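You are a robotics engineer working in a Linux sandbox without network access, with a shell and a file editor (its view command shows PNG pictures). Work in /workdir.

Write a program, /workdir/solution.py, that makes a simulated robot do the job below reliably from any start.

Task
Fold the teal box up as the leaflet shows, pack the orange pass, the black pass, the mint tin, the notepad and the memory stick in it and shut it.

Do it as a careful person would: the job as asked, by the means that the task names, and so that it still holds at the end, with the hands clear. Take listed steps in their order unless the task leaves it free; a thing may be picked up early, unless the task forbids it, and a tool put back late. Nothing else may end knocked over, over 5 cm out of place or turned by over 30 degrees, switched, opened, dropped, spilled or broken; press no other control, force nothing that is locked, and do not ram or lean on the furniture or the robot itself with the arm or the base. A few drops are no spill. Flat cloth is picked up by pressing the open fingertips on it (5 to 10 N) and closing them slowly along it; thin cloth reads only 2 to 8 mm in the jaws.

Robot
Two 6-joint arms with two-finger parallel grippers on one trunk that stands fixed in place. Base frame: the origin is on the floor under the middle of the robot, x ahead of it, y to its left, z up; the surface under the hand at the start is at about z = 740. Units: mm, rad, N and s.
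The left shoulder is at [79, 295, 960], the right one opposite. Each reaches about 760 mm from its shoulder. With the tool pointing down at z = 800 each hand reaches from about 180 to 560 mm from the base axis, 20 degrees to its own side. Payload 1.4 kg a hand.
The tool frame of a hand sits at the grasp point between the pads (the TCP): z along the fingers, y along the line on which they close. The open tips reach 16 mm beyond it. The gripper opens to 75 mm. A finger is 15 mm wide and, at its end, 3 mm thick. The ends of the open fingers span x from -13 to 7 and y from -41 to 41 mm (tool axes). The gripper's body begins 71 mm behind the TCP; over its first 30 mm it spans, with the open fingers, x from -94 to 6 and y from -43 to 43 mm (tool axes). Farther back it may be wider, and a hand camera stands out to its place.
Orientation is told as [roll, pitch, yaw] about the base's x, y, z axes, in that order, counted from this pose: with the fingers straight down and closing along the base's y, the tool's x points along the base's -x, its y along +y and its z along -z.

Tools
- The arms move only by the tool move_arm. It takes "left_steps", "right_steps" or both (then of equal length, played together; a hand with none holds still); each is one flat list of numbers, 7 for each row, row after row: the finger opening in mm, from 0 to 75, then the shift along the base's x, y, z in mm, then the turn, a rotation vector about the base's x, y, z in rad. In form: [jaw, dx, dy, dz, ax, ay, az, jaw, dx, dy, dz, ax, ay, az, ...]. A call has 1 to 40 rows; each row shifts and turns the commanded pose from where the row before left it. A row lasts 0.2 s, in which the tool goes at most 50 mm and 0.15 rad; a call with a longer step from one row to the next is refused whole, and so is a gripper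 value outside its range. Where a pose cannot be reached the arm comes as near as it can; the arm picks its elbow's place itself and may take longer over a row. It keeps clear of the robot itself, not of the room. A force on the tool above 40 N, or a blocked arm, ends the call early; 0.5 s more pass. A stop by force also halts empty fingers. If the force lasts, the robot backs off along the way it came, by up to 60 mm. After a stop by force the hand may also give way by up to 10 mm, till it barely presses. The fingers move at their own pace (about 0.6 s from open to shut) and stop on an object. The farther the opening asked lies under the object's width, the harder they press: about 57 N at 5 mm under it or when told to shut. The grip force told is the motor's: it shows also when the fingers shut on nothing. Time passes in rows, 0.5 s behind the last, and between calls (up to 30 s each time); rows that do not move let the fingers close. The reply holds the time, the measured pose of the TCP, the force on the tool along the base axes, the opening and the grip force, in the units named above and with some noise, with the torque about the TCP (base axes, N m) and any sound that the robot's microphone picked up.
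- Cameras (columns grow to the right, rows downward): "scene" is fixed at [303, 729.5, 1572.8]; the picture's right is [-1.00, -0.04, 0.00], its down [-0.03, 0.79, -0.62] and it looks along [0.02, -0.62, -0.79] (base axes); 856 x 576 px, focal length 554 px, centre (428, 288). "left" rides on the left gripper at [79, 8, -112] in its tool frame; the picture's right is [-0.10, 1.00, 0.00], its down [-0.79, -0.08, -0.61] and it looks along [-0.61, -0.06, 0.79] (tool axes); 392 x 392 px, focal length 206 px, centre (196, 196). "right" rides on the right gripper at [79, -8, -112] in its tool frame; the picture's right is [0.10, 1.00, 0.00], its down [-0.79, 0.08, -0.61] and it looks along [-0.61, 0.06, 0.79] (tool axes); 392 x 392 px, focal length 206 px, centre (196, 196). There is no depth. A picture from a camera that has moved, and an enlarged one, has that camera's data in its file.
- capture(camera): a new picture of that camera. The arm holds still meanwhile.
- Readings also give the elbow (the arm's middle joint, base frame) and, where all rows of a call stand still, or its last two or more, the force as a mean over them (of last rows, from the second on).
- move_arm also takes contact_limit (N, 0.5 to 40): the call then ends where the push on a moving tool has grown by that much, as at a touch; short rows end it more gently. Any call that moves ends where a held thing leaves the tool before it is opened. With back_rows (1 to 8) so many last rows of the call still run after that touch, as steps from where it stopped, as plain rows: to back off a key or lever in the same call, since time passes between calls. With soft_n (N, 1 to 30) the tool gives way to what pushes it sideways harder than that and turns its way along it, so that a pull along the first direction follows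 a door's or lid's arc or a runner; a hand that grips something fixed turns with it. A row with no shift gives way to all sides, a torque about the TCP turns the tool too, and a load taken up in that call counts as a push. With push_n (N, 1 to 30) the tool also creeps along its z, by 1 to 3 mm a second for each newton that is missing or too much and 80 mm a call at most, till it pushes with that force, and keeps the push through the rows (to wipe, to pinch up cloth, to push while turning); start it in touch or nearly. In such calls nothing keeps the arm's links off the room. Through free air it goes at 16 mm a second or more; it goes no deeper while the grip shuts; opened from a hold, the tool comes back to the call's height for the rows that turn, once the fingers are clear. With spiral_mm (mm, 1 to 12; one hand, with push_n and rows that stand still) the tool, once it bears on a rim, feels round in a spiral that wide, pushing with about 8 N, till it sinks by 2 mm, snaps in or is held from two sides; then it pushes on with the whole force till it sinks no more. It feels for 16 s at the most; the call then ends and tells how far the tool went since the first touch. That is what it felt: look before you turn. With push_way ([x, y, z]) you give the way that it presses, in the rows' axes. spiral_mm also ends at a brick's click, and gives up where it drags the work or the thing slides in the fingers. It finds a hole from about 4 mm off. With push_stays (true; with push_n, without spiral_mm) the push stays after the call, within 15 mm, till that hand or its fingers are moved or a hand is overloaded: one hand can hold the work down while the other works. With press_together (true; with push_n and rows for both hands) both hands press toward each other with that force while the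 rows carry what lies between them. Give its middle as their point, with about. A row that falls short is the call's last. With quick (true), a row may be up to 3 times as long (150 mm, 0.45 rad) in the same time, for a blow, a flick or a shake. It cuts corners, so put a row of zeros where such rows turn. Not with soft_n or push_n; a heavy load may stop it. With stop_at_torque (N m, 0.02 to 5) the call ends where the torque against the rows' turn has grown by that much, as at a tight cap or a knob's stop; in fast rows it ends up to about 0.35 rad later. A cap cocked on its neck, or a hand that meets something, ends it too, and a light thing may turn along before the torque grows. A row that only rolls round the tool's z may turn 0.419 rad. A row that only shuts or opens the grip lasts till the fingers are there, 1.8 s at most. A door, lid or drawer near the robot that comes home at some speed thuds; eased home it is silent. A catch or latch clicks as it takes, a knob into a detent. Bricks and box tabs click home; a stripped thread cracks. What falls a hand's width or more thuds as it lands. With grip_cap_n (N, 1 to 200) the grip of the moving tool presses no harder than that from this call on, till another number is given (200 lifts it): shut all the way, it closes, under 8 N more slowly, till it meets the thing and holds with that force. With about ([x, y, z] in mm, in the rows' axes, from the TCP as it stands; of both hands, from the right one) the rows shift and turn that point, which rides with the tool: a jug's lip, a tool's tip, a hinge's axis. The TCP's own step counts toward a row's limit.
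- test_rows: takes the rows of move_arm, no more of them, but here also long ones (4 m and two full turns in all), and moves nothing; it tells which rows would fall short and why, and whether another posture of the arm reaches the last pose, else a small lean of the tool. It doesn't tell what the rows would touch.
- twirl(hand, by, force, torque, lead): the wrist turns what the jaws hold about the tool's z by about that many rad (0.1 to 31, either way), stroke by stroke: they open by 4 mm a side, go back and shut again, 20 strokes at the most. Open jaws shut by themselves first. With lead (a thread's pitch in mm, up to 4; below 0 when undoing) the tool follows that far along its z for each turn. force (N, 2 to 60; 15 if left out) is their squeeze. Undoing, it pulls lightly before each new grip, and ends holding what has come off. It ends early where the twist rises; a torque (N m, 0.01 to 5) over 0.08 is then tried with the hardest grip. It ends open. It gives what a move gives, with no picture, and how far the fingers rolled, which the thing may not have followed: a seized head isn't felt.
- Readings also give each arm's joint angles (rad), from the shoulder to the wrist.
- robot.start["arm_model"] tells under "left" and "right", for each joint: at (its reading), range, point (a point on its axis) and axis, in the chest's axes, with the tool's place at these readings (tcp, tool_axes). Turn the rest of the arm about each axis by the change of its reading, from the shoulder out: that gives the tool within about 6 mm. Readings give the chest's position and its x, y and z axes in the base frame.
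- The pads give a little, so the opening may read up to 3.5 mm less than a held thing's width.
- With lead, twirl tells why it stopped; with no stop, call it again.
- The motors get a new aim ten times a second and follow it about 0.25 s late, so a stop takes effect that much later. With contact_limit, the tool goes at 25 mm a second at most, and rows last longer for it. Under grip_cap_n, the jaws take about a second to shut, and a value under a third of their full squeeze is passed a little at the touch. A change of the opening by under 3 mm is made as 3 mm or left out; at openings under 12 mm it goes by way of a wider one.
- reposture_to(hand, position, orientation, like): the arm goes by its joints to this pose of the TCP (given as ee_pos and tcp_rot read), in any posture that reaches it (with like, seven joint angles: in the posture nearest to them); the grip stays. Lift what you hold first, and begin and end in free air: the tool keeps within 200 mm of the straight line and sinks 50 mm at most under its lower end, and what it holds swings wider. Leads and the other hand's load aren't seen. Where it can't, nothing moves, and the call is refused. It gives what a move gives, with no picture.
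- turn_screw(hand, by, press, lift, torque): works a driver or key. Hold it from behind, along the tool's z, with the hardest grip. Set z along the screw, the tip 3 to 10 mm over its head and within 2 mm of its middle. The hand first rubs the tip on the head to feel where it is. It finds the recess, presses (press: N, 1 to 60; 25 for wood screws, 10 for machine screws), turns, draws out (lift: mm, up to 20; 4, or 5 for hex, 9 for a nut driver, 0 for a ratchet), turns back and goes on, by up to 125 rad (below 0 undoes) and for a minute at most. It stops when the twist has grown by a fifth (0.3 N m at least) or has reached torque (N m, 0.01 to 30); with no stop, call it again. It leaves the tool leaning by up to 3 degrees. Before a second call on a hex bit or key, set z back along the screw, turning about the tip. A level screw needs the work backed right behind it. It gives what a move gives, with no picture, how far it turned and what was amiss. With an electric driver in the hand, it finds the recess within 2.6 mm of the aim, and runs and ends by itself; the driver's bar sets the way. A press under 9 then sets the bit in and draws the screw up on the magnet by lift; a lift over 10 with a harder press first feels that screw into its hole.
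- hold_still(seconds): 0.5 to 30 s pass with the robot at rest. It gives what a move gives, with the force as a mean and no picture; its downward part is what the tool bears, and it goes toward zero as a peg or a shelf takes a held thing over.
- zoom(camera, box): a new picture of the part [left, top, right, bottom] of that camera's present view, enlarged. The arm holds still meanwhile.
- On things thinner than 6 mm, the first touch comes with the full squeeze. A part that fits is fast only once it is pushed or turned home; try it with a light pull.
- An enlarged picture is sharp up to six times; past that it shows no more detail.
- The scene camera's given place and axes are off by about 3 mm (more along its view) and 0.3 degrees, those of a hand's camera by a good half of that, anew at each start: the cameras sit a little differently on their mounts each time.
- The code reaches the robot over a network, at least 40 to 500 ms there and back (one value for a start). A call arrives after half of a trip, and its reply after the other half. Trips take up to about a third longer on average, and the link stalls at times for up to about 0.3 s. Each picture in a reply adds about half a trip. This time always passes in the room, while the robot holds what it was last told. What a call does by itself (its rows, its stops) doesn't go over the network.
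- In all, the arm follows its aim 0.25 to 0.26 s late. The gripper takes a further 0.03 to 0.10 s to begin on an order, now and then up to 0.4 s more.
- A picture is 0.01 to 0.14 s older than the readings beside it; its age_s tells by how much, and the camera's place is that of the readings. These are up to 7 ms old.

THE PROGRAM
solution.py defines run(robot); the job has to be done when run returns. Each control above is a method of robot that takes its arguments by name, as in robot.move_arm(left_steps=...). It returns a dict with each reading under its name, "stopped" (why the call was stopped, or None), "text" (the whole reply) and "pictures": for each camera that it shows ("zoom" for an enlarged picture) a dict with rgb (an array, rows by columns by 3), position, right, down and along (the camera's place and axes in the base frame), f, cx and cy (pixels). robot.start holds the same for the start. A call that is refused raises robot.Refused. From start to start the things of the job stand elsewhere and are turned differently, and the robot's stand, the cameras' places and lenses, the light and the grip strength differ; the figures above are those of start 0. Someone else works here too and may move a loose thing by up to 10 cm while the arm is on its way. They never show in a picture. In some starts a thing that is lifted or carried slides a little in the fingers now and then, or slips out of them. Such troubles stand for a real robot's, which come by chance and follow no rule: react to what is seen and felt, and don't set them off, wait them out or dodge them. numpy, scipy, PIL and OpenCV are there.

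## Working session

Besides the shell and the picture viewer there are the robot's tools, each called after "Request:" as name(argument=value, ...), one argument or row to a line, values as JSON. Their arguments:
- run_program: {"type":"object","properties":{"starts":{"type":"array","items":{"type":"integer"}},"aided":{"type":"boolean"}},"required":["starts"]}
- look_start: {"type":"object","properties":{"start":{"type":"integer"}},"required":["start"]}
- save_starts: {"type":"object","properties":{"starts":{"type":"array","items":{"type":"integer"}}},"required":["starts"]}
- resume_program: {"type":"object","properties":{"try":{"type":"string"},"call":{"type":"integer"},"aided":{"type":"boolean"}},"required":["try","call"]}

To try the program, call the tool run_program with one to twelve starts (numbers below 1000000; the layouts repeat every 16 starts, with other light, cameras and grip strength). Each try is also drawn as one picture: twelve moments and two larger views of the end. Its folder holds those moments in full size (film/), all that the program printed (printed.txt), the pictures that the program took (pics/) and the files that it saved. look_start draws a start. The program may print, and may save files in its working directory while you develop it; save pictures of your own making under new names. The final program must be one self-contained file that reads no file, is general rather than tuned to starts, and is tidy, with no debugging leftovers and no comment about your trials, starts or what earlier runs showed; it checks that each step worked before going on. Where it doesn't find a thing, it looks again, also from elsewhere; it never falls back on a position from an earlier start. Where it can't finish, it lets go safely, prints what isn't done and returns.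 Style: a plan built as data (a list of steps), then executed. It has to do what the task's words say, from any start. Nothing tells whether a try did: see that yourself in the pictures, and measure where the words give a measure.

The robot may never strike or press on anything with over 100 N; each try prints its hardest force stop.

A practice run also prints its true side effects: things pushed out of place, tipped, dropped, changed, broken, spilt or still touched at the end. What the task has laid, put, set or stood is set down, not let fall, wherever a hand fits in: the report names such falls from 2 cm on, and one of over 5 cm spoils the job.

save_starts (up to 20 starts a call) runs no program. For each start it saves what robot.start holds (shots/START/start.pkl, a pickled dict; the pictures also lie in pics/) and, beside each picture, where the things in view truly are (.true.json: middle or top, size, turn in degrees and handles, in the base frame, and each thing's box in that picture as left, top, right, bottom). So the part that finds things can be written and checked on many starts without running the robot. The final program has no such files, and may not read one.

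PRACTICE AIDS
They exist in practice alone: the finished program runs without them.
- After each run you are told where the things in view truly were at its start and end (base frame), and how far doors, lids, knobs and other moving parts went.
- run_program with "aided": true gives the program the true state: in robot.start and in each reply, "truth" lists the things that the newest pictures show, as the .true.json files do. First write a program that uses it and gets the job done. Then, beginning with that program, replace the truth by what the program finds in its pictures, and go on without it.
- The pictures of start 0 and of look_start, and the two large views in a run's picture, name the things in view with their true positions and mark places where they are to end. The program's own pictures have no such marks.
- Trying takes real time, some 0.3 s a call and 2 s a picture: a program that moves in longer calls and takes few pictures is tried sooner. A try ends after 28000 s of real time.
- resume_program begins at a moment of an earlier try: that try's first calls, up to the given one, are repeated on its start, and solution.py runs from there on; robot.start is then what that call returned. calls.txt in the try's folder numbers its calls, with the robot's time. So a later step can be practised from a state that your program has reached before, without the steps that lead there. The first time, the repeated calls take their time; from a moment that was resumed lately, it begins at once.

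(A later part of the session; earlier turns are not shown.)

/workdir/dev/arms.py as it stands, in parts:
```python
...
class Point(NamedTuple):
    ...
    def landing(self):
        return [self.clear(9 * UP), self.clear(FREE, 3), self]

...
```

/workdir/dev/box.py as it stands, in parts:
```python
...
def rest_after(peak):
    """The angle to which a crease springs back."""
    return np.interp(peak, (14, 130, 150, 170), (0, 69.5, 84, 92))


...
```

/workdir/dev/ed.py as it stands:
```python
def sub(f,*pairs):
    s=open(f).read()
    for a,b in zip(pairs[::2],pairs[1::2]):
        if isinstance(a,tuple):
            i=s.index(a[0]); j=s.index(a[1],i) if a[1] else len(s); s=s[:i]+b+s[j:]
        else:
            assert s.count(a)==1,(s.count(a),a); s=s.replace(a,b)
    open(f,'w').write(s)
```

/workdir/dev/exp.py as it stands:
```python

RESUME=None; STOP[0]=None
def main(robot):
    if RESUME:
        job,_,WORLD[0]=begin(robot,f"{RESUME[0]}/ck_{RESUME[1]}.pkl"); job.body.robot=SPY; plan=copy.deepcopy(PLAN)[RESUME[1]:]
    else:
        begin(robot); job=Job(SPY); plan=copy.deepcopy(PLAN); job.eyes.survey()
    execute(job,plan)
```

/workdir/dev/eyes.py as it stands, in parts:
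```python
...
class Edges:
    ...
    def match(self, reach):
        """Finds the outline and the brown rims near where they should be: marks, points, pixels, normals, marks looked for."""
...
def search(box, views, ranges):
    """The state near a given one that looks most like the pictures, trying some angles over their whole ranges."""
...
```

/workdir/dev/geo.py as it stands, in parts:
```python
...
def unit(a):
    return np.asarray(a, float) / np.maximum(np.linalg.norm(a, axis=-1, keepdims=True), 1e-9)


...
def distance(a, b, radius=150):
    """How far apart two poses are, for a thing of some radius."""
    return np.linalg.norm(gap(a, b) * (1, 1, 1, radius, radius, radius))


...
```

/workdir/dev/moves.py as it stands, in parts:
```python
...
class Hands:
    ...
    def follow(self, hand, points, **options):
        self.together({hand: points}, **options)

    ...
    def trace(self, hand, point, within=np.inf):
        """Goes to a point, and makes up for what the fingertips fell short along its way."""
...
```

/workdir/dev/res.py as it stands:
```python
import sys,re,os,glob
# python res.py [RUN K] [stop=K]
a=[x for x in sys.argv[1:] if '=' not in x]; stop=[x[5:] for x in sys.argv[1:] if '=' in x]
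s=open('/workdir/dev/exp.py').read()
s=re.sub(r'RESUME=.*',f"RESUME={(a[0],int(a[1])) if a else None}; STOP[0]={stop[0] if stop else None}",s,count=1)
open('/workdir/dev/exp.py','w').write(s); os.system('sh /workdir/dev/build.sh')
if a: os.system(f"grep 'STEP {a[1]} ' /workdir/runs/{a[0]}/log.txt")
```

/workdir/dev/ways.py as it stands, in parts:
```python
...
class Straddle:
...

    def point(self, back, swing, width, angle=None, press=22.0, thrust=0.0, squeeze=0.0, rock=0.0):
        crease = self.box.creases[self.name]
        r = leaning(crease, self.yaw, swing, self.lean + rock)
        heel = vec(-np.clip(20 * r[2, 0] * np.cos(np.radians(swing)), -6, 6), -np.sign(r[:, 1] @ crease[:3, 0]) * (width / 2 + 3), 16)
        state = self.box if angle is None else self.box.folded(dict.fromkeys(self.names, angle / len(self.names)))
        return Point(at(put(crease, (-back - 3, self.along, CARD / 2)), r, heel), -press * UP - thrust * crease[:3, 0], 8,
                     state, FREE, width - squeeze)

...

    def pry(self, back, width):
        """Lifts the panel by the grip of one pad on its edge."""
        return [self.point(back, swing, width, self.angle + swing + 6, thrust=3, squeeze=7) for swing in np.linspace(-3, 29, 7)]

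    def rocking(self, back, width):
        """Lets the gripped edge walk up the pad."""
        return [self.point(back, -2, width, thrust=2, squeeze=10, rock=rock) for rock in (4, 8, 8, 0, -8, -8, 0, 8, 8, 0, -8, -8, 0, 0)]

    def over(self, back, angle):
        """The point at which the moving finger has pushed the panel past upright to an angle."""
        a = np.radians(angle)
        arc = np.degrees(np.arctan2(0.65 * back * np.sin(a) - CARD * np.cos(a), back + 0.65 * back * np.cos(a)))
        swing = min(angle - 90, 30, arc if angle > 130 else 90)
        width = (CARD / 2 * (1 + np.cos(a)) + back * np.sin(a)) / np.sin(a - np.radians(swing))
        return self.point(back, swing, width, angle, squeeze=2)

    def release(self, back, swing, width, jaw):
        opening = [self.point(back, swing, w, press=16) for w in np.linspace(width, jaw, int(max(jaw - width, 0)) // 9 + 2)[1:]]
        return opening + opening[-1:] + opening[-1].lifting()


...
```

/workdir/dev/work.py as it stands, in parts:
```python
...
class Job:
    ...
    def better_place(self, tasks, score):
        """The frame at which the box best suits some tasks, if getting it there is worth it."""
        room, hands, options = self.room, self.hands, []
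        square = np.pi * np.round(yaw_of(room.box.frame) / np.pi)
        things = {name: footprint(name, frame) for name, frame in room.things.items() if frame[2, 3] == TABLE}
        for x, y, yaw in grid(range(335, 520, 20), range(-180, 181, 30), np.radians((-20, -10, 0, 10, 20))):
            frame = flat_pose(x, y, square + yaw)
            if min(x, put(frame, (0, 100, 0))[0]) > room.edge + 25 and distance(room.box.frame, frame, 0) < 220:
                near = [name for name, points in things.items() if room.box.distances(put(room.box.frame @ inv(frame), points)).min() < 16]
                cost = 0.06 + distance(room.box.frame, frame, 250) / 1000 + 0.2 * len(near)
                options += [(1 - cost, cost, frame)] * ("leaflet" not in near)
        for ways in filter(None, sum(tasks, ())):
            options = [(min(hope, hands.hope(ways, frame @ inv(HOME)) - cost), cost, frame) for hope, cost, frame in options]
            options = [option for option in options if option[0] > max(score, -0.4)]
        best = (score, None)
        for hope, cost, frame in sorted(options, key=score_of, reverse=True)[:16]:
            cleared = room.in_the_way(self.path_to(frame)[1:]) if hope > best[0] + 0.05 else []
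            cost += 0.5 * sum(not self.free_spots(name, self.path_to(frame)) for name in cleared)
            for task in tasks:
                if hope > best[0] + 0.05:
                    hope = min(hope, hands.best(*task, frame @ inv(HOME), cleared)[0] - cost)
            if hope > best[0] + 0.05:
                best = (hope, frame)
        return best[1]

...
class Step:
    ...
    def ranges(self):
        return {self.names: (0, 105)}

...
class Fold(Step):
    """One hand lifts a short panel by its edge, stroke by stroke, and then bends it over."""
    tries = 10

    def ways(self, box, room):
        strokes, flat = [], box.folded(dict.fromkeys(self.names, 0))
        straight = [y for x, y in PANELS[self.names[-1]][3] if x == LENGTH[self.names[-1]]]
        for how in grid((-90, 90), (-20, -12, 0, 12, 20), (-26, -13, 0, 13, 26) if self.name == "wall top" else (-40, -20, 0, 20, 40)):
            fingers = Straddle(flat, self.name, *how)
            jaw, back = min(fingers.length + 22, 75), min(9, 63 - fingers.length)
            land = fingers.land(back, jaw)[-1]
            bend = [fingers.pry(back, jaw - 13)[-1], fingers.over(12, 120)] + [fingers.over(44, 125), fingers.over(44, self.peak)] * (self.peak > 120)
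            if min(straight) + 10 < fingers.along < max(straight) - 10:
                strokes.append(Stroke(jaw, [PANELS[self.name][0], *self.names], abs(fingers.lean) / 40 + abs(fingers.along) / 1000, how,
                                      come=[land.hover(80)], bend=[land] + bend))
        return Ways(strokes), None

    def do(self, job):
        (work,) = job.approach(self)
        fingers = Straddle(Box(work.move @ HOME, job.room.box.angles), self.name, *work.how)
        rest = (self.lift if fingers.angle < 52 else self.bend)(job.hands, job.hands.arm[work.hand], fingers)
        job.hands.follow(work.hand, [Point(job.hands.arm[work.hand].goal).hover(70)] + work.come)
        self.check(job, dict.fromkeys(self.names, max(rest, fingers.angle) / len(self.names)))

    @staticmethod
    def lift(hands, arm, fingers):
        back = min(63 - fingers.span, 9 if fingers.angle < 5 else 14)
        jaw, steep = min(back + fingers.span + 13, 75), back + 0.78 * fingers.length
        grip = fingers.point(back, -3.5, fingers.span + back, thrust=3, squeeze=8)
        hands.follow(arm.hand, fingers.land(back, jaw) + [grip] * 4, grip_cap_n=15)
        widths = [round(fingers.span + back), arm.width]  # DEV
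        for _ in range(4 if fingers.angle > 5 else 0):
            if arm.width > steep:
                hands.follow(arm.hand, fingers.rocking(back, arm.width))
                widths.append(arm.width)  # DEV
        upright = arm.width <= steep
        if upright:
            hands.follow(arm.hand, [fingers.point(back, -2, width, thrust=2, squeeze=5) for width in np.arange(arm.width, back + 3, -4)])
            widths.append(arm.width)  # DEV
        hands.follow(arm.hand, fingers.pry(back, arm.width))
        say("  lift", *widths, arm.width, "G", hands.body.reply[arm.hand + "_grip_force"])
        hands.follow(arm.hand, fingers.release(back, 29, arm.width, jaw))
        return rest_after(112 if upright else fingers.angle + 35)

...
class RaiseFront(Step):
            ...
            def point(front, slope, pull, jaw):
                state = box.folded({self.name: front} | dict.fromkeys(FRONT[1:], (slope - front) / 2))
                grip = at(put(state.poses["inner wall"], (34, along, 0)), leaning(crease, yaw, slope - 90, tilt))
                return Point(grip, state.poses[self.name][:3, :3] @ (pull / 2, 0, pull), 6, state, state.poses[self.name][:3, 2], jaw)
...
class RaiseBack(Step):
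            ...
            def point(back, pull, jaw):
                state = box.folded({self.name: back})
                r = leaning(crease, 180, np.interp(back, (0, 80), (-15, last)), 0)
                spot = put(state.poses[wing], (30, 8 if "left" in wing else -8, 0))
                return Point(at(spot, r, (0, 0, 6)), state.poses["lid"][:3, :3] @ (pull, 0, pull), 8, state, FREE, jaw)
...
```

```bash
cd /workdir/runs; sed -n '/STEP 16/,$p' 076_start0/log.txt | grep -v "settle\|spot\|lift\|STEP 2[5-9]" | cut -c1-130 | tail -42; echo; sed -n '/STEP 13/,$p' 076_start6/log.txt | grep -v "^ " | cut -c1-120; echo; sed -n '/STEP 13/,$p' 076_start10/log.txt | grep -v "^ \| see" | cut -c1-140
```

```text
[432] STEP 18 Fold lid flap t 920 cpu 59
[435]  see ls 128/145 387,-119,1 e-1,0,0 l0,0,0
[441]  see ls 123/146 387,-115,0 e-1,1,0 l0,0,0 Fl13~2(12)
[451]  see ls 86/120 387,-111,0 e-1,0,0 l1,0,0 Fl47~1(47)
[459]  see ls 73/109 387,-109,0 e0,0,0 l2,0,1 Fl54~1(60)
[462]   bend 25.2 139.7 G 0.0
[466]  see ls 85/117 388,-113,0 e1,-3,0 l0,5,2 Fl105~3(83)!
[466] STEP 19 RaiseBack back wall t 995 cpu 62
[466]  slide 1.0 l(-60, 200, 0, 0, 0) r(-55, -45, 0, 0, 0)
[478]  see lrs 351/424 364,-70,0 e0,-1,0 l-1,-1,-1 r-1,-2,1
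[483]  see lrs 271/301 364,-70,0 e1,-1,0 l-2,2,1 r0,-2,1
[492]  see lrs 278/340 363,-71,0 e0,-1,0 l-2,2,2 r0,-2,1 B10~1
[492] STEP 20 Pack orange pass t 1043 cpu 66
[494]  carry orange pass right 21 lean 0.0 [309. -91.   0.]
[499]   grip 20.5 [2. 0. 0.]
[502]  see rs 185/226 363,-70,0 e0,0,0 r-1,-1,1
[507] STEP 21 Pack black pass t 1079 cpu 67
[509]  carry black pass right 21 lean 12.0 [ 417.  -90. -180.]
[513]   grip 20.5 [3. 1. 0.]
[516]  see rs 133/169 362,-69,0 e-1,0,0 r0,0,1
[521] STEP 22 Pack mint tin t 1106 cpu 68
[523]  carry mint tin left 61 lean 0.0 [ 325.  -14. -180.]
[528]   grip 60.8 [ 3. -3.  3.]
[531]  see ls 214/257 363,-71,0 e0,-2,0 l-1,0,1
[536] STEP 23 Pack notepad t 1137 cpu 69
[538]  carry notepad left 51 lean 12.0 [ 402.  -15. -180.]
[542]   grip 50.8 [ 3. -3.  3.]
[545]  see ls 223/287 362,-71,0 e-1,-2,0 l0,0,1
[550] STEP 24 Pack memory stick t 1168 cpu 70
[552]  carry memory stick left 30 lean 12.0 [362. -81. -90.]
[556]   grip 29.9 [ 3. -3.  3.]
[559]  see ls 195/281 362,-71,0 e-1,-1,0 l-1,1,1
[564] STEP 30 Shut lid t 1202 cpu 71
[569]  see lrs 312/420 363,-70,0 e0,0,0 l-1,2,1 r-1,-1,1
[573]   swing [362.0, -64.0] t0 Lid58 Lw89 Rw93 Fl83 T79 [-3. -1. -2.]
[575]   71 [362.0, -64.0] t0 Lid71 Lw89 Rw93 Fl83 T79 [-3. -1. -1.]
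[577]   tuck [362.0, -60.0] t0 Lid81 Lw89 Rw93 Fl95 T79 [-2. -4.  1.] [ 4. -2. -1.]
[578]   tuck [362.0, -59.0] t0 Lid86 Lw89 Rw93 Fl92 T79 [-1. -4.  2.] [ 3. -2.  0.]
[580]   86 [362.0, -59.0] t0 Lid90 Lw89 Rw93 Fl90 T79 [-2. -4.  1.]
[582]   91 [362.0, -59.0] t0 Lid92 Lw89 Rw93 Fl88 T79 [-1. -1. -1.]
[586]  see lrs 296/438 362,-65,0 e-1,1,0 l0,-1,-1 r-1,-2,-1 B177~0 B91~1 Lid86~1(89)
[588] END cpu 74 clock 1261.9

[386] STEP 13 Fold wall top t 905 cpu 61
[386]  settle [0.99, 0.6, -1.0] r(90, 12, -13) [395.  60. -10.]
[386]  slide 1.0 l(-60, 200, 0, 0, 0) r(0, -45, 135, 0, 0)
[397]  see lrs 318/379 400,61,-9 e1,0,0 l0,0,-1 r1,0,-1
[397]  settle [0.91, 0.6, 0.16] r(90, 12, -13) [395.  60. -10.]
[397]  slide 1.0 l(-60, 200, 0, 0, 0) r(0, -45, 135, 0, 0)
[407]  see lrs 314/374 399,60,-9 e1,0,0 l0,0,-1 r1,0,-2
[407]  settle [0.78, 0.6, 0.24] r(90, 12, -13) 
[411]  see rs 291/317 399,60,-9 e1,0,0 r0,0,0
[413]   lift 63 58.2 50.7 G 0.1
[417]  see rs 298/328 398,55,-9 e1,0,0 r0,0,0 T4~3(0)
[417]  settle [0.74] r(90, 12, -13) 
[420]   lift 63 56.1 50.1 G 0.2
[424]  see rs 303/333 397,52,-9 e1,0,0 r0,0,0 T5~3(0)
[424]  settle [0.73] r(90, 20, 0) 
[427]   lift 63 55.8 47.7 G 0.1
[431]  see rs 313/335 398,49,-9 e1,0,0 r0,0,0 T5~3(0)
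[431]  settle [0.73] r(90, 20, 0) 
[434]   lift 63 56.7 50.7 G 0.2
[438]  see rs 312/336 397,44,-9 e2,0,0 r0,0,0 T4~3(0)
[438]  settle [0.72] r(90, 20, 0) 
[441]   lift 63 59.4 51.9 G 0.0
[445]  see rs 313/336 397,38,-9 e1,0,0 r0,0,0 T5~3(0)
[445]  settle [0.72] r(90, 20, 0) 
[448]   lift 63 61.2 53.4 G 0.1
[452]  see rs 314/336 396,32,-9 e1,0,0 r0,0,0 T4~3(0)
[452]  settle [0.72] r(90, 20, 0) 
[455]   lift 63 55.8 50.4 G 9.0
[459]  see rs 313/337 396,24,-9 e1,0,0 r0,0,-1 T10~3(6)
[459]  settle [0.72] r(90, 20, 0) 
[464]   lift 63 60.3 50.7 50.1 48.0 G 11.8
[468]  see rs 315/338 395,19,-8 e1,0,0 r0,0,0 T15~3(11)
[468]  settle [0.72] r(90, 20, 0) 
[473]   lift 63 58.8 49.8 48.6 47.1 G 10.9
[477]  see rs 313/336 394,14,-8 e1,0,0 r0,0,0 T20~3(17)
[477]  settle [0.72] r(90, 20, 0) 
[482]   lift 63 59.1 50.1 49.2 45.9 G 11.4
[486]  see rs 310/336 394,8,-8 e1,0,0 r0,0,0 T23~3(20)
solmod.Trouble: the wall top doesn't stay as it should
[486] END cpu 76 clock None

[302] STEP 13 Fold wall top t 645 cpu 46
[302]  settle [0.94, 0.85, 0.22] l(-90, -12, 13) [375. 150. 180.]
[302]  slide 1.0 r(-60, 200, 135, 0, 0) l(-55, -45, 90, 0, 0)
[313]  settle [0.9, 0.85, 0.61] l(-90, -12, 13) 
[319]   lift 63 60.3 55.0 G 7.7
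[323]  settle [1.0] l(-90, -12, 13) 
[330]   lift 63 60.1 56.1 55.9 55.7 55.4 53.5 G 9.7
[334]  settle [1.0] l(-90, -12, 13) 
[341]   lift 63 58.3 57.0 55.4 48.8 48.2 42.7 G 7.2
[345]  settle [1.0] l(-90, -12, 13) 
[349]   lift 63 58.3 56.8 49.5 G 0.0
[353]  settle [1.0] l(-90, -12, 13) 
[357]   lift 62 58.1 53.7 46.0 G 0.1
[361]  settle [1.0] l(-90, -12, 13) 
[365]   lift 61 56.1 16.1 10.6 G 4.6
[371] STEP 14 RaiseFront front wall t 790 cpu 57
[371]  settle [0.85] l(-90, 0, 0, 115) r(-25, 55, 135, 34, 225) 
[381]   front 90.0 14.3 11.1 short 1.0 2.4
[386] STEP 15 RollIn front wall t 818 cpu 59
[386]  settle [0.58] l(-90,) r(-25, 55, 135, 34, 225) 
[394]   roll 29.5 90.3 74.1 79.1 [-1. -2. -1.]
[395]   pinch 8.6 90.2 68.7 111.3 [-2. -3. -4.]
[398] LEFT 2 4
[402]   seat 18 9.2 89.9 73.9 106.3 
[403]   seat 24 9.5 90.1 80.0 100.4 heard: click, click
[409] STEP 16 Fold right lid wing t 856 cpu 61
[409]  settle [-1.0] [415. 150. 180.]
[409]  slide 1.0 r(-60, 200, 135, 0, 0) l(-55, -45, 90, 0, 0)
[418]  settle [0.87] r(-90, 0, 20) 
[424]   lift 53 62.5 54.8 G 0.1
[428]  settle [0.86] r(-90, 0, 0) 
[431]   lift 53 63.1 55.2 G 0.0
[435]  settle [0.86] r(-90, 0, 0) 
[437]   lift 53 63.4 55.7 G 0.1
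[441]  settle [0.87] r(-90, 0, 0) 
[443]   lift 53 63.4 55.7 G 0.1
[447]  settle [0.87] r(-90, 0, 0) 
[450]   lift 53 63.8 55.9 G 0.0
[454]  settle [0.87] r(-90, 0, 0) 
[456]   lift 53 62.0 55.0 G 0.0
[460]  settle [0.87] r(-90, 0, 0) 
[462]   lift 53 63.4 55.7 G 0.0
[466]  settle [0.87] r(-90, 0, 0) 
[468]   lift 53 63.4 55.9 G 0.0
[472]  settle [0.86] r(-90, 0, 0) 
[474]   lift 53 62.9 55.2 G 0.2
[478]  settle [0.86] r(-90, 0, 0) 
[480]   lift 53 63.8 56.3 G 0.1
solmod.Trouble: the right lid wing doesn't stay as it should
[484] END cpu 69 clock None
```

```bash
cd /workdir/dev && python - <<'E'
from ed import sub
sub('ways.py','''    def pry(self, back, width):
        """Lifts the panel by the grip of one pad on its edge."""
        return [self.point(back, swing, width, self.angle + swing + 6, thrust=3, squeeze=7) for swing in np.linspace(-3, 29, 7)]
''','''    def meet(self, back, width):
        """Sets the outer fingertip on the table and draws it up against the panel's edge."""
        return self.point(back - 8, -6, width, press=3).landing() + [self.point(back + 4, -6, width, press=3, thrust=3)._replace(pace=4)]

    def pry(self, back, width):
        """Lifts the panel by the grip of one pad on its edge."""
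        return [self.point(back, swing, width, self.angle + swing + 6, thrust=3, squeeze=7) for swing in (0, 3, 7, 12, 17, 23, 29)]
''','press=22.0','press=24.0','''return [self.point(back, -2, width, thrust=2, squeeze=10''','''return [self.point(back, -1, width, thrust=2, squeeze=10''')
sub('work.py','''            jaw, back = min(fingers.length + 22, 75), min(9, 63 - fingers.length)
            land = fingers.land(back, jaw)[-1]
            bend = [fingers.pry(back, jaw - 13)[-1], fingers.over(12, 120)]''','''            jaw = fingers.length + 14
            land = fingers.land(6, jaw)[-1]
            bend = [fingers.pry(14, jaw - 4)[-1], fingers.over(12, 120)]''',
('''    @staticmethod
    def lift''','''        upright = arm.width'''),'''    def lift(self, hands, arm, fingers):
        back, flat = 14, fingers.angle < 8
        width, steep = back + fingers.span, back + 0.74 * fingers.length
        *down, met = fingers.meet(back, width)
        hands.follow(arm.hand, down)
        hands.trace(arm.hand, met._replace(way=unit(met.push * (1, 1, 0))), 2)
        arm.trim = np.zeros(6)
        stand = fingers.point(back, -2.5 if flat else -1, width, thrust=3)
        self.squeezes = self.squeezes[1:] + self.squeezes[:1]
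        hands.follow(arm.hand, [stand] + [stand._replace(jaw=width - 3.5)] * 2, grip_cap_n=self.squeezes[-1] if flat else 15)
        widths = [round(width), arm.width]  # DEV
        for _ in range(0 if flat else 4):
            if steep < arm.width < width + 1:
                width = arm.width - 2
                hands.follow(arm.hand, fingers.rocking(back, arm.width))
                widths.append(arm.width)  # DEV
''','''[fingers.point(back, -2, width, thrust=2, squeeze=5)''','''[fingers.point(back, -1, width, thrust=2, squeeze=5)''',
'''fingers.release(back, 29, arm.width, jaw))''','''fingers.release(back, 29, arm.width, min(back + fingers.span + 13, 75)))''',
'''    tries = 10
''','''    tries, squeezes = 12, (12, 15, 9, 18)
''','''        return {self.names: (0, 105)}''','''        return {self.names: (0, rest_after(self.peak) + 16)}''',
'''> room.edge + 25 and distance(room.box.frame, frame, 0) < 220:''','''> room.edge + 20 and distance(room.box.frame, frame, 0) < 220 and distance(room.box.frame, frame) > 10:''')
E
python res.py
cat > sm.py <<'E'
import sys,glob,re
# compact summary of runs: python sm.py 077
for d in sorted(glob.glob(f'/workdir/runs/{sys.argv[1]}*'),key=lambda d:int(d.split('start')[1])):
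    L=open(d+'/log.txt').read().split('\n'); out=[]; cur=None; last=''
    for l in L:
        m=re.match(r'\[\d+\] STEP (\d+) (\w+) (.*) t ',l)
        if m:
            if cur and cur[1]: out.append(cur[0]+':'+cur[1]+last)
            cur=[m[1],'']; last=''; continue
        w=l.split()[1:2]
        if not w or not cur: continue
        c={'slide':'s','lift':'l','bend':'b','push':'p','front':'f','roll':'r','seat':'.','carry':'c','drag':'D','swing':'w','TROUBLE':'!','STOP':'X'}.get(w[0],'')
        if w[0]=='route' and float(l.split()[-1])<-0.05: c='R'
        cur[1]+=c
        m=re.search(r'[A-Za-z]+-?\d+~\d+(\((-?\d+)\)!?)?',l)
        if w[0]=='see' and m and cur[1][-1:] in 'lbpfw' : last=(m[2] or '?')+('!' if m[0][-1]=='!' else '')
    if cur: out.append(cur[0]+':'+cur[1]+last)
    print(d.split('start')[1],*out,'|',*[l[:90] for l in L if re.match(r'[\w.]+(Error|Trouble|Refused)',l)],L[-2].split('END')[-1])
E
```

```text
(no output)
```

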